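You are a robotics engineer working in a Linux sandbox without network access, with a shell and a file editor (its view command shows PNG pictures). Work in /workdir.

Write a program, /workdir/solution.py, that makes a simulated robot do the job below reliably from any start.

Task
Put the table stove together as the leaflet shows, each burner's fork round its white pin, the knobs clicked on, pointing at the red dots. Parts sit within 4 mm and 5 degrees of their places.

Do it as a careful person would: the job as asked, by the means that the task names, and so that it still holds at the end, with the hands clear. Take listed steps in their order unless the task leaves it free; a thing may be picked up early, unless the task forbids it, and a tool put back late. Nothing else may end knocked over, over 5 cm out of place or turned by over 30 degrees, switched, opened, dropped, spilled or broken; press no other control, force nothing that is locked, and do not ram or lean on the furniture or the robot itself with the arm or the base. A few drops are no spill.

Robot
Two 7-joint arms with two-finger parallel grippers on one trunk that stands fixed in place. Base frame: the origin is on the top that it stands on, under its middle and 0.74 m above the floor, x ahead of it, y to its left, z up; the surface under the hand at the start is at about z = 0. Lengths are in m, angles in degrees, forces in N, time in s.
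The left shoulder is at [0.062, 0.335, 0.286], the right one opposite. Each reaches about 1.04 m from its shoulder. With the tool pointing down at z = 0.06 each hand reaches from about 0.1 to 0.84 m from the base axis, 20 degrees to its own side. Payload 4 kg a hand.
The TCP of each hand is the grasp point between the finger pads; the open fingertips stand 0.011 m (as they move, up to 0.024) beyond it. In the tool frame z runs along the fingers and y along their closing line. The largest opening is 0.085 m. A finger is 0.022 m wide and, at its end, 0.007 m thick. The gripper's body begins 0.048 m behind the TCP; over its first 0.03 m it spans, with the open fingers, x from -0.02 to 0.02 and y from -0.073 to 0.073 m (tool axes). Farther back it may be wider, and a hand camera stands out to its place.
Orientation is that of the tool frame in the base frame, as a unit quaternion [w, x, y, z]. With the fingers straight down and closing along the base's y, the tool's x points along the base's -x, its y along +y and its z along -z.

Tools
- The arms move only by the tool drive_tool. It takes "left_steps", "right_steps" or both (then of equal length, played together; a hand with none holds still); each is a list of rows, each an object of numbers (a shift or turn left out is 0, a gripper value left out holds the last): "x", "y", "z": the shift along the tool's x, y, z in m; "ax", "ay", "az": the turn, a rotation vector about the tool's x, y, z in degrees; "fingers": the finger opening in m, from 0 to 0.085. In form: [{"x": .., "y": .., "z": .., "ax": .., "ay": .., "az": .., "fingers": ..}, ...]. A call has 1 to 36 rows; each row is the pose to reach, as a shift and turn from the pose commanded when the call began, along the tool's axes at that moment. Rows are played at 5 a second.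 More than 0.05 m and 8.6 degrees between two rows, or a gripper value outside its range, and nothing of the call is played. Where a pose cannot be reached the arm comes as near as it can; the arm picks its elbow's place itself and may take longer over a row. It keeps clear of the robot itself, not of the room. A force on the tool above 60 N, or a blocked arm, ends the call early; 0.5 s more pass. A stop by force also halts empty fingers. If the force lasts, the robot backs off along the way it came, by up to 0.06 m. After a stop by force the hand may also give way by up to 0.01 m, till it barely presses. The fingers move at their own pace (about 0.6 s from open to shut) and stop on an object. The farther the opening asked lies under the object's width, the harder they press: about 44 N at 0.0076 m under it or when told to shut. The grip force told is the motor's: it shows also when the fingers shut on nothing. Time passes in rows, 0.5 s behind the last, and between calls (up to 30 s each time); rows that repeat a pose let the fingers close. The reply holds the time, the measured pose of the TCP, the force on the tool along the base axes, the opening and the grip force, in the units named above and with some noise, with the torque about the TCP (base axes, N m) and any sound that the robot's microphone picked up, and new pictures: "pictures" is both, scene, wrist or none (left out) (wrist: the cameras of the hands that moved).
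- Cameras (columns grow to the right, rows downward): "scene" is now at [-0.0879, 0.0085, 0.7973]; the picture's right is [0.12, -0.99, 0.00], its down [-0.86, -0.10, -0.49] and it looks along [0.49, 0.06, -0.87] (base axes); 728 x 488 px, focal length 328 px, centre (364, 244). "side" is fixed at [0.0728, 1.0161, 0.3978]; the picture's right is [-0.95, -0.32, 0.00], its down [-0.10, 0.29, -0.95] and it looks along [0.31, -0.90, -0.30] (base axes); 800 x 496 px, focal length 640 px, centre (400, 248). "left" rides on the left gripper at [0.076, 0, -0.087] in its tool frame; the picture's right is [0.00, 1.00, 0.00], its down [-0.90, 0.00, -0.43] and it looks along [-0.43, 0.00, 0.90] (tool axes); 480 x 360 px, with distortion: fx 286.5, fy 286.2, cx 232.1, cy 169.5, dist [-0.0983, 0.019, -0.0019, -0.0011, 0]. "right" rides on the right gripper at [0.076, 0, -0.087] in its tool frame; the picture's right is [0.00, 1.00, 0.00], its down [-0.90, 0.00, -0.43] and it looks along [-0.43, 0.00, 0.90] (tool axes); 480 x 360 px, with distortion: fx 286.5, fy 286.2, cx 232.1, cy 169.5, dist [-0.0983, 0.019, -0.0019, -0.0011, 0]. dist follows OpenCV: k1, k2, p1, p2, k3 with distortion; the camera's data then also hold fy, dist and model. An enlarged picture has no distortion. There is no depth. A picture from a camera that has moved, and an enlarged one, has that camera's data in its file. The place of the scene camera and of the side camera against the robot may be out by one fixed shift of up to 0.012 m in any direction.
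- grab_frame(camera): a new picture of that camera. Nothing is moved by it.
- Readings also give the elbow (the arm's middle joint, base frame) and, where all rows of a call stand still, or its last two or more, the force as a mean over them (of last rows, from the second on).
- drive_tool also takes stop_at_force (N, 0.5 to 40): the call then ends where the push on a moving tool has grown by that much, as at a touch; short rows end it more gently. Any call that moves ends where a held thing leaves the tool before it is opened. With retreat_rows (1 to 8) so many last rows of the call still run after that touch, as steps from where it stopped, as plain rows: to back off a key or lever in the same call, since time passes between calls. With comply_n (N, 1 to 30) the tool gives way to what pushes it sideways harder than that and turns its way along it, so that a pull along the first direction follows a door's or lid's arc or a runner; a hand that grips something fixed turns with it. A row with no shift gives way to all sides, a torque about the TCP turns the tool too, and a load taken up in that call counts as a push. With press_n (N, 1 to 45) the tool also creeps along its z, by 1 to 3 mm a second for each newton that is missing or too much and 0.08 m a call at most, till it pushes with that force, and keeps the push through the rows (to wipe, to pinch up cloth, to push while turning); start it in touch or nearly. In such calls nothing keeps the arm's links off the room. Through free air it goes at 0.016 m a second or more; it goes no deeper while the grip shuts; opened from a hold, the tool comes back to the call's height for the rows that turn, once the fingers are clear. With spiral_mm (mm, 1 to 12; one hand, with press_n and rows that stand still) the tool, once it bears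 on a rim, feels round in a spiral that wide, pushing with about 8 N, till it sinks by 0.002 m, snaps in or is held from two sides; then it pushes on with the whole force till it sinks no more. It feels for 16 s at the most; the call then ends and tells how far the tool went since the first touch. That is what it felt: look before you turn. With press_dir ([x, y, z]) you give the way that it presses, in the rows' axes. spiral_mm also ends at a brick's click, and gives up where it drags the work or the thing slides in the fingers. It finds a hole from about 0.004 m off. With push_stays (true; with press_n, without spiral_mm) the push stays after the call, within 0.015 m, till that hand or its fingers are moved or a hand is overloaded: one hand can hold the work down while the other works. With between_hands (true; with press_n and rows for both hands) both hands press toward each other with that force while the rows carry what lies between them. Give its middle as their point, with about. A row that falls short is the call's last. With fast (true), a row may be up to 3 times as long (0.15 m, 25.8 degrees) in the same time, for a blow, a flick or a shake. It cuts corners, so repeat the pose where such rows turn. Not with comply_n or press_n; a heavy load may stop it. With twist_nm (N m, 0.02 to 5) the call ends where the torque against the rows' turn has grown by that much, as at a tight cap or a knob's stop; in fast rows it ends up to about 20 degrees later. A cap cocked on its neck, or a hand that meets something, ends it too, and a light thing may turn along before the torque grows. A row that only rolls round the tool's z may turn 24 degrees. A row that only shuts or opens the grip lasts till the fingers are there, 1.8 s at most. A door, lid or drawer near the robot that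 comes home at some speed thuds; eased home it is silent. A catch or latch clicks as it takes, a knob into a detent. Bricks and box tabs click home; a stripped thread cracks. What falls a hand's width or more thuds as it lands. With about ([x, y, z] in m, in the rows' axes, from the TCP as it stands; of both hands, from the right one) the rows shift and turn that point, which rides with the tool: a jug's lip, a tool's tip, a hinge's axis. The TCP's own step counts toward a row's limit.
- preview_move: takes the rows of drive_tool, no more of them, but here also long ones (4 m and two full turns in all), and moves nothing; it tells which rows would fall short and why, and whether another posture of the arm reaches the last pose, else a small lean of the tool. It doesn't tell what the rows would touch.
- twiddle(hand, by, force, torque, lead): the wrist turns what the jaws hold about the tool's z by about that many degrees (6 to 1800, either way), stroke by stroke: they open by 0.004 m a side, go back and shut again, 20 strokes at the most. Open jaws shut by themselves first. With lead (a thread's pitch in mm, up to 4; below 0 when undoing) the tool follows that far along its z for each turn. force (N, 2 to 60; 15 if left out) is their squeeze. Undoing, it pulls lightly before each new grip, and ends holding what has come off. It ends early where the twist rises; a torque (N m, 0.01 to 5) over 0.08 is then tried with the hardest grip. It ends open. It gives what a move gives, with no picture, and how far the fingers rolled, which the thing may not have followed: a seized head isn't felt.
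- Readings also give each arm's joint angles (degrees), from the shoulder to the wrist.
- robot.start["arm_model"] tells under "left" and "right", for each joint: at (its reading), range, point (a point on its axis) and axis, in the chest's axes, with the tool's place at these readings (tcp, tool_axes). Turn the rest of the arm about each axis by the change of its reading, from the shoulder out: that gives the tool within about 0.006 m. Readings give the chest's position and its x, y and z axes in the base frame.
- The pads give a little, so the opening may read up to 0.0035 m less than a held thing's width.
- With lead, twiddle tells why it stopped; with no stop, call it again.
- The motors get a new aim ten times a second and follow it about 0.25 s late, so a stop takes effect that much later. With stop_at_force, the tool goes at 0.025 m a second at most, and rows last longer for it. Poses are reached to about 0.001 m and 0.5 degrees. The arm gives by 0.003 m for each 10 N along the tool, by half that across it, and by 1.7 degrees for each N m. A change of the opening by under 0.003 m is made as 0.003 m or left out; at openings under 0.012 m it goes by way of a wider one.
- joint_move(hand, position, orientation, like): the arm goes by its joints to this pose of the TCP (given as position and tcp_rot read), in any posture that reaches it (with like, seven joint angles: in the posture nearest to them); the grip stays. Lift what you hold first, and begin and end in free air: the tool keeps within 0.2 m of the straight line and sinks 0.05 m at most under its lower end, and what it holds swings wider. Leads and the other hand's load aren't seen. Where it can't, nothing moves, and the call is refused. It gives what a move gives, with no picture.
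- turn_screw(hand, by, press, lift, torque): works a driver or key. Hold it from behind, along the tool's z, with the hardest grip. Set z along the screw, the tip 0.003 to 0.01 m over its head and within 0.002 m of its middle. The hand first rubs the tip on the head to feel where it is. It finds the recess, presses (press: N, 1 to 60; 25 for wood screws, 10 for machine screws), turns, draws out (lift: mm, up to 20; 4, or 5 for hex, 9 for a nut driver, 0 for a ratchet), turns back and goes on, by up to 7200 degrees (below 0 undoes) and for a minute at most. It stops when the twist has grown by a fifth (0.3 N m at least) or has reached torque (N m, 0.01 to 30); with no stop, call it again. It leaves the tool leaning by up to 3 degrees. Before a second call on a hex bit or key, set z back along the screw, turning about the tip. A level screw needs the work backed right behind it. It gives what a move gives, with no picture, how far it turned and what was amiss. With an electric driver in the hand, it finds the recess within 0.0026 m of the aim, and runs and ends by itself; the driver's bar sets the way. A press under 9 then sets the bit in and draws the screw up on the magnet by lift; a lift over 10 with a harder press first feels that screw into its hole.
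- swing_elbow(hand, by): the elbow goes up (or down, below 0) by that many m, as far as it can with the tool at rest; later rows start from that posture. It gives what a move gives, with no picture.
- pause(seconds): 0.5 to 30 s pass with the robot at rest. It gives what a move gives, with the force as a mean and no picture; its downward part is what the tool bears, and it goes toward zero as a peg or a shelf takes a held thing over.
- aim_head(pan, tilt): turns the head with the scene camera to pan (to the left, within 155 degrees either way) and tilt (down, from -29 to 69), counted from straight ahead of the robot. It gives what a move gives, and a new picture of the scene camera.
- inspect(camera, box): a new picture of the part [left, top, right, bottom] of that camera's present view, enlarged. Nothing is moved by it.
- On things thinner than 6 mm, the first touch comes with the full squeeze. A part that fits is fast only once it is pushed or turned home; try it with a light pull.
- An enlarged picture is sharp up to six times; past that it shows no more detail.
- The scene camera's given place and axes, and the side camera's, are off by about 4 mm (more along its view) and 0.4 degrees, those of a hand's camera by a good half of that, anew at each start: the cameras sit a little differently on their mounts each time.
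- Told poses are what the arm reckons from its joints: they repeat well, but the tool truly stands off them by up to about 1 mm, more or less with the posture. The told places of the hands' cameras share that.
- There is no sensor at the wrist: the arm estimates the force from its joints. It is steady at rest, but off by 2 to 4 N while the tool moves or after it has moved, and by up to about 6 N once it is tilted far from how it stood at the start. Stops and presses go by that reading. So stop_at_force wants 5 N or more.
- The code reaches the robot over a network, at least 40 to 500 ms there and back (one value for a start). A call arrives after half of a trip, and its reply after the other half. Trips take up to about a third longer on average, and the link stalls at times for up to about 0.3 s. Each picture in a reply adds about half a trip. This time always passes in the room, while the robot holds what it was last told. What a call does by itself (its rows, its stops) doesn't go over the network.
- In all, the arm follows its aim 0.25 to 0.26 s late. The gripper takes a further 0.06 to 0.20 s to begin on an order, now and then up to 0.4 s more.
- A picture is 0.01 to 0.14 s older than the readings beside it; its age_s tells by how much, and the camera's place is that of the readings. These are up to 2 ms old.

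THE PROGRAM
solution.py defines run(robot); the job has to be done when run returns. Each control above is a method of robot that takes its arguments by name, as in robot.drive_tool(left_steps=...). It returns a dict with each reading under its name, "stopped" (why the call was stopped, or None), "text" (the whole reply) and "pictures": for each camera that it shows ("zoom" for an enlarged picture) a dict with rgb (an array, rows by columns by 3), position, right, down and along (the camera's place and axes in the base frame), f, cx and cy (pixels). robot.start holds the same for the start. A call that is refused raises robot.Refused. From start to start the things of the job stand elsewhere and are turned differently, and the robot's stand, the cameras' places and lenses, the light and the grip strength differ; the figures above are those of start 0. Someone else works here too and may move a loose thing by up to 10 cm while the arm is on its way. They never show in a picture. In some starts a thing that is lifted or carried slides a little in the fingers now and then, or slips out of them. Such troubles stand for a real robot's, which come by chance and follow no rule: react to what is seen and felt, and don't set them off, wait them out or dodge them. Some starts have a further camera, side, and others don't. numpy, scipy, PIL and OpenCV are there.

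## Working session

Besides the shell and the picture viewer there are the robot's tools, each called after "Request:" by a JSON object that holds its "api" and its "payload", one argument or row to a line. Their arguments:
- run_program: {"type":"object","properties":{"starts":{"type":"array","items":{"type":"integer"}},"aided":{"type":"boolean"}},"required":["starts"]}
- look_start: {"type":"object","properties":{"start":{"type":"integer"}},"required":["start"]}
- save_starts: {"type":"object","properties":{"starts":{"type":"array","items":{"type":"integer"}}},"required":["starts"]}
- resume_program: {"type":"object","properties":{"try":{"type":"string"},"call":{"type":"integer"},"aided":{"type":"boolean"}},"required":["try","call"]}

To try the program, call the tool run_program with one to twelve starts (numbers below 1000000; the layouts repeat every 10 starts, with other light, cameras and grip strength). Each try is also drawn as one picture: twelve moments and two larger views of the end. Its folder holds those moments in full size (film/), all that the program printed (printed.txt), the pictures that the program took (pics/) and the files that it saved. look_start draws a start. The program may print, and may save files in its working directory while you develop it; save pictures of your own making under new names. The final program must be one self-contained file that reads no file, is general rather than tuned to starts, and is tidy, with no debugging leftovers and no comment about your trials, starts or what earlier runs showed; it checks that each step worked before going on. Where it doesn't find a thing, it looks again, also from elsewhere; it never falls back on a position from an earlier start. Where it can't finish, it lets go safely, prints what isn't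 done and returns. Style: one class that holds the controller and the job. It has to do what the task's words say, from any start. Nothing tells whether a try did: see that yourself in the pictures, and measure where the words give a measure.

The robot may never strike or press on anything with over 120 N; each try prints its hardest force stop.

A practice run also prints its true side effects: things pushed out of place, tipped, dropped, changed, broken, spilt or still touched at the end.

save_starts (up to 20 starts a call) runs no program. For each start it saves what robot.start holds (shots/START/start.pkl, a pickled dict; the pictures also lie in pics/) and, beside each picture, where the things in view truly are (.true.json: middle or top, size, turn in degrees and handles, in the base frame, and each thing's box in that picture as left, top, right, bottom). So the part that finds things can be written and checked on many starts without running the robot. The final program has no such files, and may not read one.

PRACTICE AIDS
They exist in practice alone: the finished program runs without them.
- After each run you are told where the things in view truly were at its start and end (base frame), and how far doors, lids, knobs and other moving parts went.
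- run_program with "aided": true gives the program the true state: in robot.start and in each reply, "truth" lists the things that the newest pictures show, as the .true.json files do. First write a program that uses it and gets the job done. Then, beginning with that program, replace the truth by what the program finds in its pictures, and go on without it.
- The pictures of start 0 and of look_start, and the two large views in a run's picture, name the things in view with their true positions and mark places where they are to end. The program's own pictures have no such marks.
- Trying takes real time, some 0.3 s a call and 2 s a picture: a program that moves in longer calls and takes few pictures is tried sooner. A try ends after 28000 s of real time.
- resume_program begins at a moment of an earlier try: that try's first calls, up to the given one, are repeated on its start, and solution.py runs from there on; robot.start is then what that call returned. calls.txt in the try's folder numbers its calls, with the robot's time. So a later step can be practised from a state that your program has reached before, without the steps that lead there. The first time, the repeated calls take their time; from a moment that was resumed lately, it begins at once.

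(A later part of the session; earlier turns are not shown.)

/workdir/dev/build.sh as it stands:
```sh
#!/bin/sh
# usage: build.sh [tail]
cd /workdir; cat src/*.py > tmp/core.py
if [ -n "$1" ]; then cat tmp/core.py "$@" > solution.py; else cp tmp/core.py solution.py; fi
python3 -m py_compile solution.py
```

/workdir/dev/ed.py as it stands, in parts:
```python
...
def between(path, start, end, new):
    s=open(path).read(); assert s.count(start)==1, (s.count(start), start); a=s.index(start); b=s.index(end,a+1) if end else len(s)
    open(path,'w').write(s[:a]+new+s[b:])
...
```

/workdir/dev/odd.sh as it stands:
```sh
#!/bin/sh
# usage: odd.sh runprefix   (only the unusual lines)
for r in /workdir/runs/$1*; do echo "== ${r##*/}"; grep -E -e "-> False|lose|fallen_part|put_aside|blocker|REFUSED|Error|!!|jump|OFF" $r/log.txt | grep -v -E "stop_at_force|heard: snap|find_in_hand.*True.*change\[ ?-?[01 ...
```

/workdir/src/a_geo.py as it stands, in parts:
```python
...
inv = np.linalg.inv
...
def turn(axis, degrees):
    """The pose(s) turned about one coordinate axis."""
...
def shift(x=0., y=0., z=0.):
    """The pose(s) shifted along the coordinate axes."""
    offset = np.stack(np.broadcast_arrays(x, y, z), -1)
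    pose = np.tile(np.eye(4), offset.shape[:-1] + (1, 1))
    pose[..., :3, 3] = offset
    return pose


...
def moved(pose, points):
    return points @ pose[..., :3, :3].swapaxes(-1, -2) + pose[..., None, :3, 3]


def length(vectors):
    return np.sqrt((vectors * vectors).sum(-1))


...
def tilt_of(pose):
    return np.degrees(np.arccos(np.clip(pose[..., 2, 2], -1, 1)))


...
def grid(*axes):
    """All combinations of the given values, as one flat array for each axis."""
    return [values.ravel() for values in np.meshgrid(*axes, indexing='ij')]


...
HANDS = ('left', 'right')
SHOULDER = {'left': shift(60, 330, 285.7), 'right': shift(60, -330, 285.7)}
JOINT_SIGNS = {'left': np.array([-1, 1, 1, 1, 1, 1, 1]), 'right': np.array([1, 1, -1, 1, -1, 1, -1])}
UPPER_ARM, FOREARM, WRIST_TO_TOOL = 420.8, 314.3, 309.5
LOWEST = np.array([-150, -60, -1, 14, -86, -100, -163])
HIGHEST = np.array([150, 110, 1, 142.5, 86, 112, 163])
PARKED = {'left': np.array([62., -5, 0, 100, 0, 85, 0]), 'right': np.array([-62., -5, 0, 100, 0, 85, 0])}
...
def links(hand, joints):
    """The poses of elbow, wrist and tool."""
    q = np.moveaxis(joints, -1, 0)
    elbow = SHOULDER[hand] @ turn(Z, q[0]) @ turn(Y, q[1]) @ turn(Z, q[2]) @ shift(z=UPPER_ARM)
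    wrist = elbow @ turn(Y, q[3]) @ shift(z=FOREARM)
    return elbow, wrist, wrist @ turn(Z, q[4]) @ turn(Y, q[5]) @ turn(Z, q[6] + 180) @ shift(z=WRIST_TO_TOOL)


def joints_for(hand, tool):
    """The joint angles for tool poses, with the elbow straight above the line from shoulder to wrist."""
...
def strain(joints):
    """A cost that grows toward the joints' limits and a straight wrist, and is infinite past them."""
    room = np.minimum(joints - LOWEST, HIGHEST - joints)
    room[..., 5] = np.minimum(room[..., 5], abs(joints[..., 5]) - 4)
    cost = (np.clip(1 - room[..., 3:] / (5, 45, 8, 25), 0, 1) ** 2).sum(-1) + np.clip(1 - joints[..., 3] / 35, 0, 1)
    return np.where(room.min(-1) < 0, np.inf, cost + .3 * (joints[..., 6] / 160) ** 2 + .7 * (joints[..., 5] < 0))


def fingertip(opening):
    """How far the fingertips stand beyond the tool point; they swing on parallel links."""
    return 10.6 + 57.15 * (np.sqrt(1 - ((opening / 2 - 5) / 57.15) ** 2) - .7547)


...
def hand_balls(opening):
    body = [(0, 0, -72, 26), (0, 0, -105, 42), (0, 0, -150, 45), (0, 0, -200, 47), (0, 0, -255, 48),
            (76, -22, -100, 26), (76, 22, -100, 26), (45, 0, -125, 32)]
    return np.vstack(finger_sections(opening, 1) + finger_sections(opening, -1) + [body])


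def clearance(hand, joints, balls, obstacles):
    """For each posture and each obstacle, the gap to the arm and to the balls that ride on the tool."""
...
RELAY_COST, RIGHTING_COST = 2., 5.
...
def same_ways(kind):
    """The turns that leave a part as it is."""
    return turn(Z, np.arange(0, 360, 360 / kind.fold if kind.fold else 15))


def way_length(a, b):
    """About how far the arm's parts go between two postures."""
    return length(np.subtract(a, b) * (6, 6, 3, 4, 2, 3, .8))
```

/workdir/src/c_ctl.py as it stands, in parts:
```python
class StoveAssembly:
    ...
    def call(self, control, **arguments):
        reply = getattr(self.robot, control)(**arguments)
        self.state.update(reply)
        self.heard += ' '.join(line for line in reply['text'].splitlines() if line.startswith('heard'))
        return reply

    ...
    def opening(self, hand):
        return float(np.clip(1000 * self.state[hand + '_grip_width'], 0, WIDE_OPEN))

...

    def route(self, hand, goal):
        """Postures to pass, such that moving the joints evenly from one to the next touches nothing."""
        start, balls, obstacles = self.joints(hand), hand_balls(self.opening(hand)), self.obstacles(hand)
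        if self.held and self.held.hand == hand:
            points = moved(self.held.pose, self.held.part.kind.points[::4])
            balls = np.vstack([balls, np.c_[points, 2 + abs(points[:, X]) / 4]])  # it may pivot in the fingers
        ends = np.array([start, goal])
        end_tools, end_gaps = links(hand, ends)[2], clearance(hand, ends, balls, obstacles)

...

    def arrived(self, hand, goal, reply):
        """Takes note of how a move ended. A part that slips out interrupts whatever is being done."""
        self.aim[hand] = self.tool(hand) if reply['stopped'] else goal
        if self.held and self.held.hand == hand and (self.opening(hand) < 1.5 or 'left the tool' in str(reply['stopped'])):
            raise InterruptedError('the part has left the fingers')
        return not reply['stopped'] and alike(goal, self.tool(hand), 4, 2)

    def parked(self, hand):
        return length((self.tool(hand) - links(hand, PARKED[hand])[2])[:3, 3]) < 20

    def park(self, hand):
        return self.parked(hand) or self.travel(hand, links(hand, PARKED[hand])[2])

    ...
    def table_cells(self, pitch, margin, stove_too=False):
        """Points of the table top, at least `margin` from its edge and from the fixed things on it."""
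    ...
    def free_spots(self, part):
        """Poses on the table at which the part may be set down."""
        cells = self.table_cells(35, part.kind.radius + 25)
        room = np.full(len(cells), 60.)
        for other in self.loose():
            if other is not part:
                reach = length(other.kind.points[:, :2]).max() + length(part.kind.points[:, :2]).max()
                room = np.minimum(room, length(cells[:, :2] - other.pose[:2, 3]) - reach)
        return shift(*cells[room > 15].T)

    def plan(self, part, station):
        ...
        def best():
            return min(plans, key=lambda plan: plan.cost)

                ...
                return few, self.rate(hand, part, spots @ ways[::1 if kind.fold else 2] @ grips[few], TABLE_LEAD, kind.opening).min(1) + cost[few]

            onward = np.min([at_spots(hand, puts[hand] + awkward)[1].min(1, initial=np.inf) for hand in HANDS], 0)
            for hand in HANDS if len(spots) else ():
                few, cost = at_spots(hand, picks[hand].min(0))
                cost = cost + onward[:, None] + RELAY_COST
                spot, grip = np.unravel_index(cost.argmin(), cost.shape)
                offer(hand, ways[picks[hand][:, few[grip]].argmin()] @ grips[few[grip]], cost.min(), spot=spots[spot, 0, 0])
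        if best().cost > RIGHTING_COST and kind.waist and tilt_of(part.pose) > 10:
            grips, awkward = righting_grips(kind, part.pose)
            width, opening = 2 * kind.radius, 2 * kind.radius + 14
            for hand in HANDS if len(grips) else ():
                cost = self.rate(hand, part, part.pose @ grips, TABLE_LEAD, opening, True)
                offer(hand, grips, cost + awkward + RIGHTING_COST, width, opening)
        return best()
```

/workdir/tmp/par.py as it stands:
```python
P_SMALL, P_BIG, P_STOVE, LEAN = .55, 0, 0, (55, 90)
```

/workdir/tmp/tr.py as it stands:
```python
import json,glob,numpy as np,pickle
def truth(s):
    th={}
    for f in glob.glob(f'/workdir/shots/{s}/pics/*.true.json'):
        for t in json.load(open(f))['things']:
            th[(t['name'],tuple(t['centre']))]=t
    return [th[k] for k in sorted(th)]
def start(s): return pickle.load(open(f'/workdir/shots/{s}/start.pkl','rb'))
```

```bash
cd /workdir; cat > tmp/e.py <<'E'
import sys; sys.path.insert(0,'dev'); from ed import *
between(C,'''    def route(self''','''    def arrived(''','''    def route(self, hand, start, goal):
        """Postures to pass, such that moving the joints evenly from one to the next touches nothing; or none."""
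        balls, obstacles = hand_balls(self.opening(hand)), self.obstacles(hand)
        if self.held and self.held.hand == hand:
            points = moved(self.held.pose, self.held.part.kind.points[::4])
            balls = np.vstack([balls, np.c_[points, 2 + abs(points[:, X]) / 4]])  # it may pivot in the fingers
        ends = np.array([start, goal])
        end_points, end_gaps = links(hand, ends)[2][:, :3, 3], clearance(hand, ends, balls, obstacles)

        @functools.cache
        def margin(a, b):
            """The least gap on a leg. What is close by at the route's ends may be so near them, too."""
            postures = np.linspace(a, b, int(way_length(a, b) / 8) + 3)
            away = length(links(hand, postures)[2][:, None, :3, 3] - end_points)
            excused = (np.minimum(end_gaps, .6 * end_gaps) - 2 + .15 * np.maximum(away - 60, 0)[..., None]).min(1)
            gaps = clearance(hand, postures, balls, obstacles)
            return gaps[gaps < excused].min(initial=np.inf)

        ups, downs = ([()] + [(tuple(joints),) for joints in raised(hand, end)] for end in ends)
        ways = [(tuple(start), *up, *down, tuple(goal)) for up in ups for down in downs]
        ways.sort(key=lambda way: sum(way_length(a, b) + 30 for a, b in zip(way, way[1:])))
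        for needed, way in itertools.product((18, 8), ways):
            legs = list(zip(way, way[1:]))
            if all(margin(*leg) > needed for leg in legs):
                return [joints for leg in legs for joints in even_steps(hand, *leg)]
        return []

    def travel(self, hand, goal):
        """Takes the tool to a pose through free air. Tells whether it got there."""
        other, goal = HANDS[hand == 'left'], joints_for(hand, goal)
        if self.stove is not None and not self.park(other):
            return False
        way = self.route(hand, self.joints(hand), goal)
        if not way and abs(self.joints(hand)[2]) > 15:
            self.call('swing_elbow', hand=hand, by=.3)
            way = self.route(hand, self.joints(hand), goal)
        if not way and not self.parked(hand):
            back, on = self.route(hand, self.joints(hand), PARKED[hand]), self.route(hand, PARKED[hand], goal)
            way = back and on and back + on
        for joints in way:
            pose = links(hand, joints)[2]
            x, y, z, w = Rotation.from_matrix(pose[:3, :3]).as_quat().tolist()
            try:
                reply = self.call('joint_move', hand=hand, position=(pose[:3, 3] / 1000).tolist(),
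                                  orientation=[w, x, y, z], like=(JOINT_SIGNS[hand] * joints).tolist())
            except self.robot.Refused:
                return False
            if not self.arrived(hand, pose, reply):
                return False
        return bool(way)

''')
sub(A,'''def fingertip(opening):''','''def way_length(a, b):
    """About how far the arm's parts go between two postures."""
    return length(np.subtract(a, b) * (6, 6, 3, 4, 2, 3, .8))


def raised(hand, joints):
    """Postures with the tool higher up: lifted straight, also drawn in, or swung up from the shoulder."""
    tool = links(hand, joints)[2]
    wrist = (inv(SHOULDER[hand]) @ tool @ shift(z=-WRIST_TO_TOOL))[:3, 3]
    rise, limit = grid((40., 90, 150, 230), (720., 420))
    limit = np.minimum(limit, np.sqrt(np.maximum(715 ** 2 - (wrist[Z] + rise) ** 2, 1)))
    pull = np.minimum(limit / length(wrist[:2]) - 1, 0)
    lifted = joints_for(hand, shift(wrist[X] * pull, wrist[Y] * pull, rise) @ tool)
    swung = np.clip(joints - np.outer((15, 35), np.eye(7)[1]), LOWEST, HIGHEST)
    postures = np.unique(np.vstack([lifted, swung]).round(1), axis=0)
    return postures[np.isfinite(strain(postures))]


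def even_steps(hand, start, goal):
    """Postures from start to goal, so close together that the tool neither bulges out nor sags much between them."""
    for count in range(1, 10):
        path = links(hand, np.linspace(start, goal, 2 * count + 1))[2][:, :3, 3]
        before, halfway, after = path[:-1:2], path[1::2], path[2::2]
        if length(halfway - (before + after) / 2).max() < 120 and (np.minimum(before, after) - halfway)[:, Z].max() < 25:
            break
    return np.linspace(start, goal, count + 1)[1:]


def fingertip(opening):''')
sub(A,'''

def way_length(a, b):
    """About how far the arm's parts go between two postures."""
    return length(np.subtract(a, b) * (6, 6, 3, 4, 2, 3, .8))
''' if False else '''    return turn(Z, np.arange(0, 360, 360 / kind.fold if kind.fold else 15))


def way_length(a, b):
    """About how far the arm's parts go between two postures."""
    return length(np.subtract(a, b) * (6, 6, 3, 4, 2, 3, .8))
''','''    return turn(Z, np.arange(0, 360, 360 / kind.fold if kind.fold else 15))
''')
sub(C,'''        """Poses on the table at which the part may be set down."""
        cells = self.table_cells(35, part.kind.radius + 25)
''','''        """Poses on the table at which the part may be set down and is easily taken up again."""
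        cells = self.table_cells(35, part.kind.radius + 25)
        away = np.minimum(*[length(cells[:, :2] - SHOULDER[hand][:2, 3]) for hand in HANDS])
        cells = cells[(cells[:, X] > 130) & (away > 210) & (away < 680)]
''')
sub(C,"if best().cost > RIGHTING_COST and kind.waist and tilt_of(part.pose) > 10:","if kind.waist and best().cost > (RIGHTING_COST if tilt_of(part.pose) > 10 else 12):")
E
python3 tmp/e.py; dev/build.sh; OMP_NUM_THREADS=1 python3 tmp/t4.py
```

```text
0 10 dpan:r-0(1.5) dpan:r-0(1.7) lner:l-0(1.2) sner:r-0(1.1) ling:r-0(0.6) sing:l-23(3.2) lcap:l-0(0.3) scap:r-0(0.3) port:l-0(0.3) port:r-0(0.3) king:r-0(1.6) king:l-0(1.7) gnob:r-0(0.5) gnob:l-30(6.3)>r-0(0.7)
1 4 dpan:r-0(1.3) dpan:r-0(1.6) lner:r-0(0.7) sner:r-0(0.2) ling:l-0(0.4) sing:r-0(0.2) lcap:r8(0.9) scap:r-0(0.3) port:r-0(0.3) port:r-0(0.5) king:l-0(1.6) king:r-8(2.3) gnob:r-0(0.5) gnob:r-8(1.1)
2 4 dpan:l-0(1.7) dpan:r-0(1.7) lner:l-16(2.3) sner:r-30(4.2) ling:l-0(0.3) sing:r-0(0.2) lcap:l-0(0.3) scap:r-0(0.3) port:r-0(0.4) port:l-0(0.4) king:r-0(1.6) king:l-0(1.6) gnob:l-0(0.4) gnob:r-0(1.0)
3 11 dpan:r-0(1.3) dpan:r-0(1.6) lner:r-0(0.8) sner:r-0(0.4) ling:l-0(0.3) sing:r-30(5.9) lcap:r-8(1.2) scap:r-0(0.2) port:r-0(0.3) port:r-0(0.5) king:r-0(1.5) king:l8(1.9) gnob:r-0(0.4) gnob:l-8(3.3)>r-8(1.0)
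4 5 dpan:l-0(1.7) dpan:r-0(1.7) lner:l-23(3.0) sner:r-16(1.8) ling:l-0(0.3) sing:r-0(0.3) lcap:l-0(0.3) scap:r-0(0.3) port:l-0(0.3) port:r-0(0.3) king:l-0(1.5) king:r-0(1.6) gnob:l-0(0.3) gnob:r-23(3.0)
5 5 dpan:r-0(1.5) dpan:r-0(1.7) lner:l-16(2.4) sner:l-8(1.7) ling:l-0(0.2) sing:r-0(0.3) lcap:l-0(0.3) scap:r-0(0.3) port:l-0(0.3) port:r-0(0.3) king:l-0(1.6) king:r-16(2.4) gnob:r-0(0.2) gnob:l-0(0.3)
6 4 dpan:r-0(1.3) dpan:r-0(1.6) lner:r8(1.4) sner:r-0(0.2) ling:l-0(0.7) sing:r-0(0.2) lcap:r-0(0.6) scap:r-0(0.2) port:r-0(0.3) port:r-0(0.7) king:l-0(1.7) king:r-16(3.1) gnob:r-0(0.5) gnob:r-16(3.4)
7 3 dpan:r-0(1.6) dpan:l-0(1.6) lner:r-8(2.8) sner:r-8(1.6) ling:l16(1.4) sing:r-8(0.7) lcap:r-8(1.3) scap:r-8(0.8) port:r-0(0.3) port:l-0(0.5) king:r-0(1.6) king:l-0(1.7) gnob:r-0(0.5) gnob:r-0(0.7)
8 4 dpan:r-0(1.3) dpan:r-0(1.7) lner:r23(3.2) sner:r-16(2.4) ling:l-0(0.2) sing:l-8(1.9) lcap:l-0(0.3) scap:r-0(0.2) port:r-0(0.4) port:l-0(0.3) king:r-0(1.5) king:r8(2.1) gnob:r-0(0.2) gnob:l-16(1.5)
9 11 dpan:l-0(1.6) dpan:r-16(2.3) lner:r-8(1.6) sner:r-0(0.8) ling:r-0(0.6) sing:r-0(0.2) lcap:l-0(0.4) scap:r-0(0.2) port:r-0(0.2) port:r-0(0.5) king:l-0(1.6) king:r-0(4.9)>l-0(1.8) gnob:r-0(0.4) gnob:r8(3.2)>l-0(0.8)
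```

```bash
cd /workdir; echo "P_SMALL, P_BIG, P_STOVE, LEAN = .3, .3, .7, (0, 90)" > tmp/par.py; dev/build.sh dev/log.py dev/drop.py tmp/par.py
```

```text
(no output)
```

Request:
{"api": "run_program", "payload": {
  "starts": [60,61,62,63,64,65],
  "aided": true
}}

```text
start 60: the program ran to its end; ended at 2130 s after 863 calls; force stops 0; side effects: none; picture: runs/020_start60/film.png
truly, at the start (base frame, m): table stove middle [0.329, -0.001, 0.057], turned 6.0 degrees; drip pan middle [0.231, 0.308, 0.008], turned -85.0 degrees; large burner middle [0.277, 0.467, 0.016], turned 70.0 degrees; large flame ring middle [0.225, 0.195, 0.01], turned 0.0 degrees; large burner cap middle [0.654, 0.468, 0.008], turned 35.0 degrees; pan support middle [0.458, 0.378, 0.037], turned -94.0 degrees; knob ring middle [0.406, 0.2, 0.005], turned -119.0 degrees; drip pan middle [0.281, -0.242, 0.008], turned -83.0 degrees; small burner middle [0.316, -0.397, 0.016], turned 77.0 degrees; small flame ring middle [0.164, -0.405, 0.01], turned -90.0 degrees; small burner cap middle [0.574, -0.46, 0.008], turned -75.0 degrees; pan support middle [0.582, -0.305, 0.037], turned 3.0 degrees; knob ring middle [0.402, -0.315, 0.005], turned -83.0 degrees; gas knob middle [0.195, 0.47, 0.014], turned -130.0 degrees; gas knob middle [0.39, -0.452, 0.014], turned 48.0 degrees; leaflet middle [0.685, 0.049, 0.133], turned -92.0 degrees
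truly, at the end (base frame, m): table stove middle [0.329, -0.001, 0.057], turned 6.0 degrees; drip pan middle [0.408, 0.042, 0.078], turned 108.0 degrees; large burner middle [0.224, 0.028, 0.092], turned 6.0 degrees; large flame ring middle [0.225, 0.022, 0.11], turned 6.0 degrees; large burner cap middle [0.225, 0.022, 0.12], turned -33.0 degrees; pan support middle [0.409, 0.042, 0.107], turned -84.0 degrees; knob ring middle [0.238, -0.099, 0.075], turned 113.0 degrees; drip pan middle [0.226, 0.022, 0.078], turned -107.0 degrees; small burner middle [0.407, 0.048, 0.092], turned 7.0 degrees; small flame ring middle [0.409, 0.043, 0.11], turned -173.0 degrees; small burner cap middle [0.408, 0.044, 0.12], turned -8.0 degrees; pan support middle [0.225, 0.023, 0.107], turned 7.0 degrees; knob ring middle [0.422, -0.08, 0.075], turned -132.0 degrees; gas knob middle [0.239, -0.1, 0.093], turned 7.0 degrees; gas knob middle [0.429, 0.004, 0.088], turned 99.0 degrees
Stopped: the gas knob lies out of reach. Not fitted: gas knob
real 2746 pics 199

start 61: the program ran to its end; ended at 2026 s after 936 calls; force stops 0; side effects: none; picture: runs/020_start61/film.png
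truly, at the start (base frame, m): table stove middle [0.347, -0.265, 0.057], turned -87.0 degrees; drip pan middle [0.286, 0.056, 0.008], turned -81.0 degrees; large burner middle [0.187, 0.191, 0.016], turned 63.0 degrees; large flame ring middle [0.382, 0.254, 0.01], turned 45.0 degrees; large burner cap middle [0.278, 0.335, 0.008], turned -89.0 degrees; pan support middle [0.478, 0.077, 0.037], turned 26.0 degrees; knob ring middle [0.39, 0.345, 0.005], turned 83.0 degrees; drip pan middle [0.167, -0.585, 0.008], turned -12.0 degrees; small burner middle [0.3, -0.595, 0.016], turned -174.0 degrees; small flame ring middle [0.217, -0.72, 0.01], turned -168.0 degrees; small burner cap middle [0.465, -0.793, 0.008], turned -72.0 degrees; pan support middle [0.502, -0.597, 0.037], turned -26.0 degrees; knob ring middle [0.646, -0.699, 0.005], turned 90.0 degrees; gas knob middle [0.292, 0.222, 0.014], turned -59.0 degrees; gas knob middle [0.314, -0.74, 0.014], turned 25.0 degrees; leaflet middle [0.704, -0.205, 0.133], turned -88.0 degrees
truly, at the end (base frame, m): table stove middle [0.347, -0.265, 0.057], turned -87.0 degrees; drip pan middle [0.378, -0.163, 0.078], turned -2.0 degrees; large burner middle [0.382, -0.162, 0.092], turned -87.0 degrees; large flame ring middle [0.377, -0.162, 0.11], turned 18.0 degrees; large burner cap middle [0.377, -0.162, 0.12], turned -146.0 degrees; pan support middle [0.375, 0.053, 0.037], turned 50.0 degrees; knob ring middle [0.39, 0.345, 0.005], turned 83.0 degrees; drip pan middle [0.385, -0.346, 0.078], turned 65.0 degrees; small burner middle [0.39, -0.346, 0.092], turned -88.0 degrees; small flame ring middle [0.385, -0.346, 0.11], turned -90.0 degrees; small burner cap middle [0.385, -0.345, 0.12], turned -1.0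 degrees; pan support middle [0.568, -0.28, 0.037], turned -14.0 degrees; knob ring middle [0.646, -0.699, 0.005], turned 90.0 degrees; gas knob middle [0.292, 0.222, 0.014], turned -59.0 degrees; gas knob middle [0.314, -0.74, 0.014], turned 25.0 degrees
Stopped: the pan support could not be fitted. Not fitted: pan support, pan support, knob ring, knob ring, gas knob, gas knob
real 2345 pics 233

start 62: the program ran to its end; ended at 2137 s after 914 calls; force stops 0; side effects: none; picture: runs/020_start62/film.png
truly, at the start (base frame, m): table stove middle [0.318, -0.049, 0.057], turned -180.0 degrees; drip pan middle [0.223, 0.314, 0.008], turned -25.0 degrees; large burner middle [0.206, 0.486, 0.016], turned -155.0 degrees; large flame ring middle [0.459, 0.39, 0.01], turned 69.0 degrees; large burner cap middle [0.635, 0.355, 0.008], turned 147.0 degrees; pan support middle [0.484, 0.194, 0.037], turned 103.0 degrees; knob ring middle [0.65, 0.537, 0.005], turned 147.0 degrees; drip pan middle [0.197, -0.288, 0.008], turned 86.0 degrees; small burner middle [0.126, -0.439, 0.016], turned 160.0 degrees; small flame ring middle [0.424, -0.498, 0.01], turned 118.0 degrees; small burner cap middle [0.405, -0.427, 0.008], turned 90.0 degrees; pan support middle [0.494, -0.301, 0.037], turned -93.0 degrees; knob ring middle [0.646, -0.475, 0.005], turned -76.0 degrees; gas knob middle [0.436, 0.545, 0.014], turned 32.0 degrees; gas knob middle [0.322, -0.412, 0.014], turned -111.0 degrees; leaflet middle [0.705, -0.027, 0.133], turned -89.0 degrees
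truly, at the end (base frame, m): table stove middle [0.318, -0.049, 0.057], turned -180.0 degrees; drip pan middle [0.233, -0.084, 0.078], turned 5.0 degrees; large burner middle [0.418, -0.089, 0.092], turned -180.0 degrees; large flame ring middle [0.418, -0.083, 0.11], turned 174.0 degrees; large burner cap middle [0.419, -0.084, 0.12], turned 102.0 degrees; pan support middle [0.42, -0.084, 0.107], turned 90.0 degrees; knob ring middle [0.235, 0.039, 0.075], turned -123.0 degrees; drip pan middle [0.419, -0.084, 0.078], turned -138.0 degrees; small burner middle [0.235, -0.09, 0.092], turned -180.0 degrees; small flame ring middle [0.236, -0.086, 0.11], turned -154.0 degrees; small burner cap middle [0.236, -0.086, 0.12], turned 179.0 degrees; pan support middle [0.235, -0.084, 0.107], turned 90.0 degrees; knob ring middle [0.419, 0.04, 0.075], turned -1.0 degrees; gas knob middle [0.419, 0.039, 0.093], turned 180.0 degrees; gas knob middle [0.235, 0.039, 0.093], turned -180.0 degrees
The stove is put together.
real 2500 pics 218

start 63: the program ran to its end; ended at 4268 s after 1354 calls; force stops 0; side effects: stove small crown on the floor; picture: runs/020_start63/film.png
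truly, at the start (base frame, m): table stove middle [0.356, -0.26, 0.057], turned -90.0 degrees; drip pan middle [0.198, 0.03, 0.008], turned -97.0 degrees; large burner middle [0.218, 0.158, 0.016], turned -158.0 degrees; large flame ring middle [0.415, 0.345, 0.01], turned 133.0 degrees; large burner cap middle [0.17, 0.302, 0.008], turned 100.0 degrees; pan support middle [0.501, 0.041, 0.037], turned -10.0 degrees; knob ring middle [0.35, 0.053, 0.005], turned -147.0 degrees; drip pan middle [0.29, -0.55, 0.008], turned -90.0 degrees; small burner middle [0.102, -0.595, 0.016], turned 159.0 degrees; small flame ring middle [0.16, -0.391, 0.01], turned 150.0 degrees; small burner cap middle [0.358, -0.777, 0.008], turned 149.0 degrees; pan support middle [0.452, -0.555, 0.037], turned -92.0 degrees; knob ring middle [0.509, -0.716, 0.005], turned 92.0 degrees; gas knob middle [0.305, 0.334, 0.014], turned -93.0 degrees; gas knob middle [0.226, -0.72, 0.014], turned -6.0 degrees
truly, at the end (base frame, m): table stove middle [0.356, -0.26, 0.057], turned -90.0 degrees; drip pan middle [0.391, -0.159, 0.078], turned 136.0 degrees; large burner middle [0.396, -0.16, 0.092], turned -90.0 degrees; large flame ring middle [0.391, -0.16, 0.11], turned 88.0 degrees; large burner cap middle [0.17, 0.302, 0.008], turned 100.0 degrees; pan support middle [0.501, 0.041, 0.037], turned -10.0 degrees; knob ring middle [0.339, 0.093, 0.005], turned -161.0 degrees; drip pan middle [0.391, -0.344, 0.078], turned 102.0 degrees; small burner middle [0.397, -0.343, 0.092], turned -91.0 degrees; small flame ring middle [0.827, 0.389, -0.73], turned 76.0 degrees; small burner cap middle [0.358, -0.777, 0.008], turned 149.0 degrees; pan support middle [0.452, -0.556, 0.037], turned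 -92.0 degrees; knob ring middle [0.509, -0.716, 0.005], turned 92.0 degrees; gas knob middle [0.305, 0.334, 0.014], turned -93.0 degrees; gas knob middle [0.226, -0.72, 0.014], turned -6.0 degrees
Stopped: the small flame ring lies out of reach. Not fitted: small flame ring, large burner cap, small burner cap, pan support, pan support, knob ring, knob ring, gas knob, gas knob
real 4693 pics 268

start 64: the program ran to its end; ended at 3003 s after 1173 calls; force stops 0; side effects: none; picture: runs/020_start64/film.png
truly, at the start (base frame, m): table stove middle [0.334, 0.036, 0.057], turned -25.0 degrees; drip pan middle [0.262, 0.338, 0.008], turned -100.0 degrees; large burner middle [0.146, 0.478, 0.016], turned 36.0 degrees; large flame ring middle [0.57, 0.563, 0.01], turned 7.0 degrees; large burner cap middle [0.292, 0.479, 0.008], turned 160.0 degrees; pan support middle [0.475, 0.363, 0.037], turned -76.0 degrees; knob ring middle [0.441, 0.638, 0.005], turned 5.0 degrees; drip pan middle [0.216, -0.259, 0.008], turned -88.0 degrees; small burner middle [0.25, -0.398, 0.016], turned -56.0 degrees; small flame ring middle [0.552, -0.502, 0.01], turned -7.0 degrees; small burner cap middle [0.623, -0.319, 0.008], turned 44.0 degrees; pan support middle [0.466, -0.31, 0.037], turned 0.0 degrees; knob ring middle [0.614, -0.419, 0.005], turned 31.0 degrees; gas knob middle [0.206, 0.565, 0.014], turned 77.0 degrees; gas knob middle [0.182, -0.499, 0.014], turned 135.0 degrees; leaflet middle [0.683, -0.008, 0.133], turned -89.0 degrees
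truly, at the end (base frame, m): table stove middle [0.335, 0.036, 0.057], turned -25.0 degrees; drip pan middle [0.258, 0.11, 0.078], turned -55.0 degrees; large burner middle [0.259, 0.115, 0.092], turned -27.0 degrees; large flame ring middle [0.258, 0.11, 0.11], turned 65.0 degrees; large burner cap middle [0.258, 0.111, 0.12], turned 65.0 degrees; pan support middle [0.419, 0.081, 0.105], turned -138.0 degrees; knob ring middle [0.206, -0.002, 0.075], turned -110.0 degrees; drip pan middle [0.426, 0.033, 0.078], turned 20.0 degrees; small burner middle [0.426, 0.038, 0.092], turned -25.0 degrees; small flame ring middle [0.425, 0.034, 0.11], turned 60.0 degrees; small burner cap middle [0.425, 0.034, 0.12], turned 93.0 degrees; pan support middle [0.477, 0.149, 0.075], turned 58.0 degrees; knob ring middle [0.43, 0.137, 0.005], turned -76.0 degrees; gas knob middle [0.206, 0.565, 0.014], turned 77.0 degrees; gas knob middle [0.182, -0.499, 0.014], turned 135.0 degrees
Stopped: the knob ring lies out of reach. Not fitted: knob ring, gas knob, gas knob
real 3934 pics 257

start 65: the program ran to its end; ended at 1683 s after 776 calls; force stops 0; side effects: none; picture: runs/020_start65/film.png
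truly, at the start (base frame, m): table stove middle [0.302, 0.043, 0.057], turned 175.0 degrees; drip pan middle [0.211, 0.324, 0.008], turned 6.0 degrees; large burner middle [0.114, 0.523, 0.016], turned -135.0 degrees; large flame ring middle [0.366, 0.504, 0.01], turned -104.0 degrees; large burner cap middle [0.645, 0.424, 0.008], turned 118.0 degrees; pan support middle [0.465, 0.337, 0.037], turned -102.0 degrees; knob ring middle [0.587, 0.605, 0.005], turned -151.0 degrees; drip pan middle [0.291, -0.232, 0.008], turned -149.0 degrees; small burner middle [0.202, -0.371, 0.016], turned -56.0 degrees; small flame ring middle [0.376, -0.385, 0.01], turned 135.0 degrees; small burner cap middle [0.481, -0.461, 0.008], turned 150.0 degrees; pan support middle [0.527, -0.287, 0.037], turned -68.0 degrees; knob ring middle [0.204, -0.462, 0.005], turned 15.0 degrees; gas knob middle [0.248, 0.527, 0.014], turned -101.0 degrees; gas knob middle [0.33, -0.477, 0.014], turned 33.0 degrees; leaflet middle [0.677, 0.083, 0.133], turned -93.0 degrees
truly, at the end (base frame, m): table stove middle [0.302, 0.043, 0.057], turned 175.0 degrees; drip pan middle [0.4, -0.001, 0.078], turned -148.0 degrees; large burner middle [0.399, -0.007, 0.092], turned 175.0 degrees; large flame ring middle [0.4, -0.002, 0.11], turned 176.0 degrees; large burner cap middle [0.4, -0.002, 0.12], turned 52.0 degrees; pan support middle [0.217, 0.015, 0.107], turned 175.0 degrees; knob ring middle [0.227, 0.137, 0.075], turned -172.0 degrees; drip pan middle [0.216, 0.015, 0.078], turned 132.0 degrees; small burner middle [0.216, 0.009, 0.092], turned 176.0 degrees; small flame ring middle [0.217, 0.015, 0.11], turned -140.0 degrees; small burner cap middle [0.217, 0.015, 0.12], turned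 -125.0 degrees; pan support middle [0.4, -0.001, 0.107], turned -5.0 degrees; knob ring middle [0.411, 0.122, 0.075], turned 160.0 degrees; gas knob middle [0.227, 0.138, 0.093], turned 175.0 degrees; gas knob middle [0.411, 0.121, 0.093], turned 175.0 degrees
The stove is put together.
real 2167 pics 182
```

```bash
cd /workdir; for f in runs/01[2-9]*/log.txt runs/020*/log.txt; do grep -H -A4 "held thing left" $f | grep -E "left the tool|> lose|> find_fallen|Interrupted" | sed -E 's/ +/ /g; s/runs.//; s/.log.txt//; s/; the commanded.*//' | cut -c1-170; done | head -70
```

```text
012_start1: 362 c297 !! joint_move ['stopped (right hand): the held thing left the tool
012_start2: 407 c237 !! drive_tool ['stopped in row 2 (right hand): the held thing left the tool
012_start3: 253 c135 !! joint_move ['stopped (right hand): the held thing left the tool
013_start4: 334 c266 !! joint_move ['stopped (left hand): the held thing left the tool
013_start7: 248 c107 !! drive_tool ['stopped in row 2 (right hand): the held thing left the tool
013_start8: 365 c275 !! joint_move ['heard: thud', 'stopped (right hand): the held thing left the tool
014_start11: 170 c44 !! drive_tool ['stopped in row 4 (right hand): the held thing left the tool
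014_start12: 348 c232 !! drive_tool ['stopped in row 4 (right hand): the held thing left the tool
014_start15: 390 c292 !! joint_move ['stopped (right hand): the held thing left the tool
015_start20: 472 c137 !! joint_move ['stopped (left hand): the held thing left the tool
015_start20- 472 c138 > lose large burner<282.2 463.6 0.0 y69.9 t0.0>s0.92n186 <308.5 432.4 134.3 y139.1 t0.1> True
015_start24: 209 c42 !! drive_tool ['stopped in row 4 (right hand): the held thing left the tool
015_start24- 210 c43 > lose drip pan<261.5 338.8 0.0 y0.0 t0.0>s0.92n132 <305.7 294.6 121.3 y45.0 t0.2> True
015_start24: 424 c195 !! drive_tool ['stopped in row 4 (left hand): the held thing left the tool
015_start24- 425 c196 > lose large burner cap<291.0 478.0 0.0 y0.0 t0.0>s0.95n59 <290.5 478.1 105.7 y30.0 t0.4> True
015_start24: 495 c255 !! joint_move ['heard: thud', 'stopped (right hand): the held thing left the tool
015_start24- 496 c256 > lose pan support<466.1 -309.9 0.0 y0.3 t0.0>s0.95n182 <509.3 -248.3 187.1 y8.3 t0.3> True
015_start24: 570 c316 !! joint_move ['heard: thud', 'stopped (left hand): the held thing left the tool
015_start24- 571 c317 > lose knob ring<440.6 637.7 0.0 y0.0 t0.0>s0.95n107 <499.5 293.5 165.8 y-8.9 t0.3> True
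018_start20: 485 c232 !! drive_tool ['stopped in row 4 (left hand): the held thing left the tool
018_start20- 486 c233 > lose large burner cap<653.2 468.1 90.0 y0.2 t0.5>s0.93n70 True
018_start37: 249 c113 !! drive_tool ['stopped in row 4 (right hand): the held thing left the tool
018_start37- 249 c114 > lose small burner<262.2 -744.3 90.5 y18.3 t0.2>s0.99n141 True
018_start37: 600 c161 !! joint_move ['heard: thud', 'stopped (right hand): the held thing left the tool
018_start37- 601 c162 > lose small burner<449.5 -304.7 244.4 y3.2 t77.2>s0.73n113 True
019_start53: 225 c135 !! joint_move ['heard: thud', 'stopped (left hand): the held thing left the tool
019_start53- 225 c136 > lose large flame ring<390.2 327.3 132.3 y73.2 t36.5>s0.99n123 True
019_start53:2253 c876 !! drive_tool ['stopped in row 4 (right hand): the held thing left the tool
019_start53-2253 c877 > lose knob ring<337.4 23.4 89.7 y-48.4 t0.1>s0.66n133 True
020_start61: 593 c223 !! drive_tool ['stopped in row 4 (right hand): the held thing left the tool
020_start61- 594 c224 > lose small burner cap<465.3 -792.4 88.5 y-0.0 t1.3>s0.85n55 True
020_start61:1182 c430 !! drive_tool ['stopped in row 4 (right hand): the held thing left the tool
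020_start61-1182 c431 > lose pan support<376.1 53.8 79.4 y80.3 t0.4>s0.98n175 True
020_start61:1669 c649 !! drive_tool ['stopped in row 4 (right hand): the held thing left the tool
020_start61-1669 c650 > lose pan support<377.3 -162.7 160.6 y3.0 t0.1>s0.92n177 True
020_start61:2033 c805 !! drive_tool ['stopped in row 4 (right hand): the held thing left the tool
020_start61-2034 c806 > lose pan support<378.0 -161.6 149.4 y2.6 t0.2>s0.90n177 True
020_start62:1202 c372 !! drive_tool ['stopped in row 4 (right hand): the held thing left the tool
020_start62-1203 c373 > lose large flame ring<293.3 -559.7 90.3 y-73.2 t1.4>s1.00n123 True
020_start62:2225 c795 !! joint_move ['heard: thud', 'stopped (left hand): the held thing left the tool
020_start62-2225 c796 > lose gas knob<287.0 -192.4 185.4 y169.0 t2.0>s0.94n87 True
020_start64: 472 c135 !! joint_move ['heard: thud', 'stopped (left hand): the held thing left the tool
020_start64- 473 c136 > lose large burner<309.4 261.0 125.9 y-6.3 t1.5>s0.85n186 True
```

```bash
cd /workdir; grep DROP runs/020_start61/log.txt; dev/odd.sh 020_start61 170 | tail -60
```

```text
 817 c285   DROP pan support [ 452. -266.  273.] stove -6
== 020_start61
c223 !! drive_tool ['stopped in row 4 (right hand): the held thing left the tool; the commanded pose is now the measured one']
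c224 > lose small burner cap<465.3 -792.4 88.5 y-0.0 t1.3>s0.85n55 True
c240 fallen_part 3 small burner cap [ 475. -788. 0.] 115 -> small burner cap<479.8 -778.6 0.0 y-163.7 t0.0>s0.77n279 T0 E[ 0.8 -0.6 -0.1] tt0/0
c255 fallen_part 6 small burner cap [ 480. -779. 8.] 15 -> small burner cap<479.8 -778.6 0.0 y-51.0 t0.0>s0.79n539 T0 E[ 0.8 -0.6 -0.1] tt0/0
c288 > lose pan support<434.4 -290.1 182.0 y-43.0 t6.6>s0.98n196 True
c303 fallen_part 3 pan support [ 425. -288. 0.] 115 -> None None
c318 fallen_part 3 pan support [ 500. -138. 0.] 115 -> None None
c333 fallen_part 3 pan support [ 550. -412. 0.] 115 -> pan support<569.5 -280.3 73.4 y-14.1 t0.3>s0.77n471 T180 E[ 1.6 -0.1 -0.6]dy-0 tt180/180
c348 fallen_part 6 pan support [ 570. -280. 36.] 15 -> pan support<568.3 -280.1 74.2 y165.9 t0.1>s0.84n1108 T180 E[ 0.4 -0. 0.2]dy-0 tt180/180
c398 blocker pan support<568.3 -280.1 74.2 y165.9 t0.1>s0.84n1108 -> pan support<377.7 -162.3 70.0 y92.7 t0.0>s0.96n196 
c414 > lose pan support<375.0 52.5 0.0 y80.0 t0.0>s0.93n190 False
c420 put_aside -> None 
c420 pick pan support None -> False 
c430 !! drive_tool ['stopped in row 4 (right hand): the held thing left the tool; the commanded pose is now the measured one']
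c431 > lose pan support<376.1 53.8 79.4 y80.3 t0.4>s0.98n175 True
c447 fallen_part 3 pan support [375. 62. 0.] 115 -> pan support<382.6 64.9 0.0 y-100.4 t0.0>s0.96n787 T0 E[ 0.6 -0.1 0. ]dy1 tt0/0
c462 fallen_part 6 pan support [383. 65. 37.] 15 -> pan support<382.8 65.0 0.0 y-100.4 t0.0>s0.95n1576 T0 E[ 0.8 -0. 0. ]dy1 tt0/0
c512 blocker pan support<568.3 -280.1 74.2 y165.9 t0.1>s0.84n1108 -> pan support<377.7 -162.3 70.0 y-87.2 t0.0>s0.98n196 
c530 > lose pan support<375.0 52.5 0.0 y-20.0 t0.0>s0.95n193 False
c536 put_aside -> None 
c536 pick pan support None -> False 
c556 blocker pan support<568.3 -280.1 74.2 y165.9 t0.1>s0.84n1108 -> pan support<377.7 -162.3 70.0 y2.9 t0.0>s0.96n179 
c572 > lose pan support<375.0 52.5 0.0 y-40.0 t0.0>s0.93n174 False
c578 put_aside -> None 
c578 pick pan support None -> False 
c598 blocker pan support<568.3 -280.1 74.2 y165.9 t0.1>s0.84n1108 -> pan support<377.8 -162.5 70.0 y2.9 t0.0>s0.94n180 
c614 > lose pan support<375.0 52.5 0.0 y-40.0 t0.0>s0.93n176 False
c620 put_aside -> None 
c620 pick pan support None -> False 
c640 blocker pan support<568.3 -280.1 74.2 y165.9 t0.1>s0.84n1108 -> pan support<377.7 -162.1 70.0 y2.8 t0.0>s0.97n194 
c649 !! drive_tool ['stopped in row 4 (right hand): the held thing left the tool; the commanded pose is now the measured one']
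c650 > lose pan support<377.3 -162.7 160.6 y3.0 t0.1>s0.92n177 True
c666 fallen_part 3 pan support [ 375. -162. 0.] 115 -> pan support<376.7 -161.7 70.2 y93.1 t0.1>s0.93n717 T0 E[0.7 0.3 0.2]dy0 tt0/0
c681 fallen_part 6 pan support [ 377. -162. 107.] 15 -> pan support<376.8 -161.8 70.2 y-86.9 t0.0>s0.93n1415 T0 E[0.8 0.2 0.2]dy0 tt0/0
c711 pick pan support None -> False 
c711 blocker pan support<568.3 -280.1 74.2 y165.9 t0.1>s0.84n1108 -> pan support<376.8 -161.8 70.2 y-86.9 t0.0>s0.93n1415 
c728 > lose pan support<375.0 52.5 0.0 y-20.0 t0.0>s0.94n192 False
c734 put_aside -> None 
c734 pick pan support None -> False 
c754 blocker pan support<568.3 -280.1 74.2 y165.9 t0.1>s0.84n1108 -> pan support<377.6 -162.2 70.0 y2.9 t0.0>s0.98n178 
c770 > lose pan support<375.0 52.5 0.0 y-40.0 t0.0>s0.90n177 False
c776 put_aside -> None 
c776 pick pan support None -> False 
c796 blocker pan support<568.3 -280.1 74.2 y165.9 t0.1>s0.84n1108 -> pan support<377.7 -162.3 70.0 y2.9 t0.0>s0.97n194 
c805 !! drive_tool ['stopped in row 4 (right hand): the held thing left the tool; the commanded pose is now the measured one']
c806 > lose pan support<378.0 -161.6 149.4 y2.6 t0.2>s0.90n177 True
c822 fallen_part 3 pan support [ 375. -162. 0.] 115 -> pan support<378.1 -162.0 70.3 y-87.4 t0.1>s0.87n725 T0 E[ 1.1 -0.1 0.3]dy-0 tt0/0
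c837 fallen_part 6 pan support [ 378. -162. 107.] 15 -> pan support<378.2 -162.1 70.3 y-87.4 t0.1>s0.92n1419 T0 E[ 1.1 -0.1 0.3]dy-0 tt0/0
c867 pick pan support None -> False 
c867 blocker pan support<568.3 -280.1 74.2 y165.9 t0.1>s0.84n1108 -> pan support<378.2 -162.1 70.3 y-87.4 t0.1>s0.92n1419 
c884 > lose pan support<375.0 52.5 0.0 y-140.0 t0.0>s0.93n176 False
c890 put_aside -> None 
c890 pick pan support None -> False 
c912 blocker pan support<568.3 -280.1 74.2 y165.9 t0.1>s0.84n1108 -> pan support<377.8 -162.4 70.0 y2.9 t0.0>s0.96n180 
c928 > lose pan support<375.0 52.5 0.0 y-40.0 t0.0>s0.92n174 False
c934 put_aside -> None 
c934 pick pan support None -> False 
```

```bash
cd /workdir; grep DROP runs/020_start60/log.txt; dev/odd.sh 020_start60 190 | tail -22;  grep DROP runs/020_start63/log.txt; dev/odd.sh 020_start63 190 | grep -v -E "set_on_table.*False|travel.*False|None None" | tail -50
```

```text
 375 c99   DROP drip pan [366. 107. 209.] stove -5
 626 c181   DROP large burner [256.  84. 218.] stove 6
1222 c451   DROP knob ring [249.   9. 199.] stove 8
1457 c546   DROP gas knob [ 314. -374.  147.]  9
1983 c690   DROP gas knob [352.  17. 187.] stove -8
c484 fallen_part 6 knob ring [247. 12. 150.] 15 -> knob ring<246.6 11.7 145.2 y70.7 t0.4>s0.68n738 T0 E[0.6 0.7 0.7] tt0/0
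c547 !! drive_tool ['heard: thud']
c549 > lose gas knob<315.0 -367.4 113.0 y139.5 t12.4>s0.64n112 True
c564 fallen_part 3 gas knob [ 307. -378. 0.] 115 -> gas knob<371.5 -372.0 20.0 y-97.8 t57.8>s0.77n252 T122 E[1.1 0.3 0.7]dy-180 tt122/122 OFF
c579 fallen_part 6 gas knob [ 373. -361. 13.] 15 -> gas knob<371.3 -372.1 19.8 y-98.1 t58.0>s0.81n452 T122 E[0.8 0.3 0.6]dy180 tt122/122 OFF
c632 set_on_table array(379, 18, 2, 4, 4) -> False 
c632 set_on_table array(379, 18, 2, 4, 4) -> False 
c641 > lose gas knob<277.5 222.5 10.2 y160.1 t35.0>s0.62n110 True
c657 fallen_part 3 gas knob [282. 222. 0.] 115 -> gas knob<274.6 220.8 0.0 y-12.8 t0.0>s0.91n330 T0 E[-0.4 -0.2 -0.4]dy0 tt0/0
c675 fallen_part 6 gas knob [275. 221. 14.] 15 -> gas knob<274.8 220.9 0.0 y-12.4 t0.0>s0.92n669 T0 E[-0.2 -0.1 -0.4]dy1 tt0/0
c675 put_aside -> None 
c693 > lose gas knob<346.1 18.7 153.4 y-146.2 t10.0>s0.94n110 True
c708 fallen_part 3 gas knob [357. 22. 0.] 115 -> None None
c723 fallen_part 3 gas knob [182. -3. 0.] 115 -> None None
c738 fallen_part 3 gas knob [ 232. -103. 0.] 115 -> None None
c753 fallen_part 3 gas knob [232. 147. 0.] 115 -> None None
c768 fallen_part 3 gas knob [332. 197. 0.] 115 -> None None
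c783 fallen_part 3 gas knob [ 482. -103. 0.] 115 -> gas knob<420.2 1.2 87.4 y-45.5 t84.8>s0.50n209 T85 E[3. 3.7 0.7]dy-145 tt120/85 OFF
c798 fallen_part 6 gas knob [432. 8. 89.] 15 -> None None
c813 fallen_part 3 gas knob [532. -3. 0.] 115 -> gas knob<609.7 -20.5 47.9 y-173.6 t26.0>s0.62n265 T26 E[186.6 -24.7 -27.9]dy87 tt120/26 OFF
c831 fallen_part 6 gas knob [616. -21. 60.] 15 -> gas knob<609.8 -20.1 47.4 y-169.0 t27.9>s0.52n399 T28 E[187.2 -24.5 -28.7]dy92 tt120/28 OFF
c861 blocker gas knob<609.8 -20.1 47.4 y-169.0 t27.9>s0.52n399 -> None 
 369 c80   DROP drip pan [325.   0. 144.]  2
 615 c145   DROP drip pan [ 350. -460.  124.]  -5
 961 c287   DROP small flame ring [337. -86. 228.] stove -1
== 020_start63
c83 > lose drip pan<383.9 -18.6 113.3 y163.8 t2.0>s0.76n125 True
c98 fallen_part 3 drip pan [387. -23. 0.] 115 -> drip pan<353.5 6.2 0.0 y-147.9 t0.0>s0.76n483 T0 E[-0.5 0.2 0. ] tt0/0
c113 fallen_part 6 drip pan [354. 6. 8.] 15 -> drip pan<353.5 6.2 0.0 y-123.1 t0.0>s0.77n1007 T0 E[-0.5 0.2 0. ] tt0/0
c148 > lose drip pan<379.9 -510.7 87.1 y79.4 t8.3>s0.71n129 True
c163 fallen_part 3 drip pan [ 387. -523. 0.] 115 -> drip pan<384.6 -503.2 43.3 y-136.9 t41.5>s0.73n421 T41 E[-1.2 0.4 1.3] tt42/41
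c178 fallen_part 6 drip pan [ 382. -499. 49.] 15 -> drip pan<384.5 -503.1 43.2 y-42.9 t41.5>s0.75n853 T41 E[-1.2 0.4 1.2] tt42/41
c288 !! drive_tool ['heard: thud']
c290 > lose small flame ring<333.2 -75.3 195.6 y176.5 t28.8>s0.89n92 True
c677 fallen_part 3 small flame ring [ 12. -248. 0.] 115 -> small flame ring<114.6 -279.6 124.6 y66.8 t32.2>s0.53n282 T148 E[-717.6 -668.5 846.3] tt0/148 OFF
c1275 fallen_part 3 small flame ring [-13. 402. 0.] 115 -> small flame ring<-7.4 470.8 -0.6 y-23.4 t78.0>s0.54n299 T78 E[-834.7 72.3 731.4] tt0/78 OFF
c1321 fallen_part 3 small flame ring [ 762. -773. 0.] 115 -> small flame ring<851.0 -714.3 -9.5 y17.6 t70.0>s0.62n240 T110 E[ 14.9 -1103.4 717.2] tt0/110 OFF
c1321 fallen_part 3 small flame ring [ 842. -714. -13.] 15 -> small flame ring<846.5 -721.3 3.5 y-158.6 t69.5>s0.61n252 T110 E[ 10.4 -1110.4 730.1] tt0/110 OFF
c1353 blocker small flame ring<846.5 -721.3 3.5 y-158.6 t69.5>s0.61n252 -> None 
```

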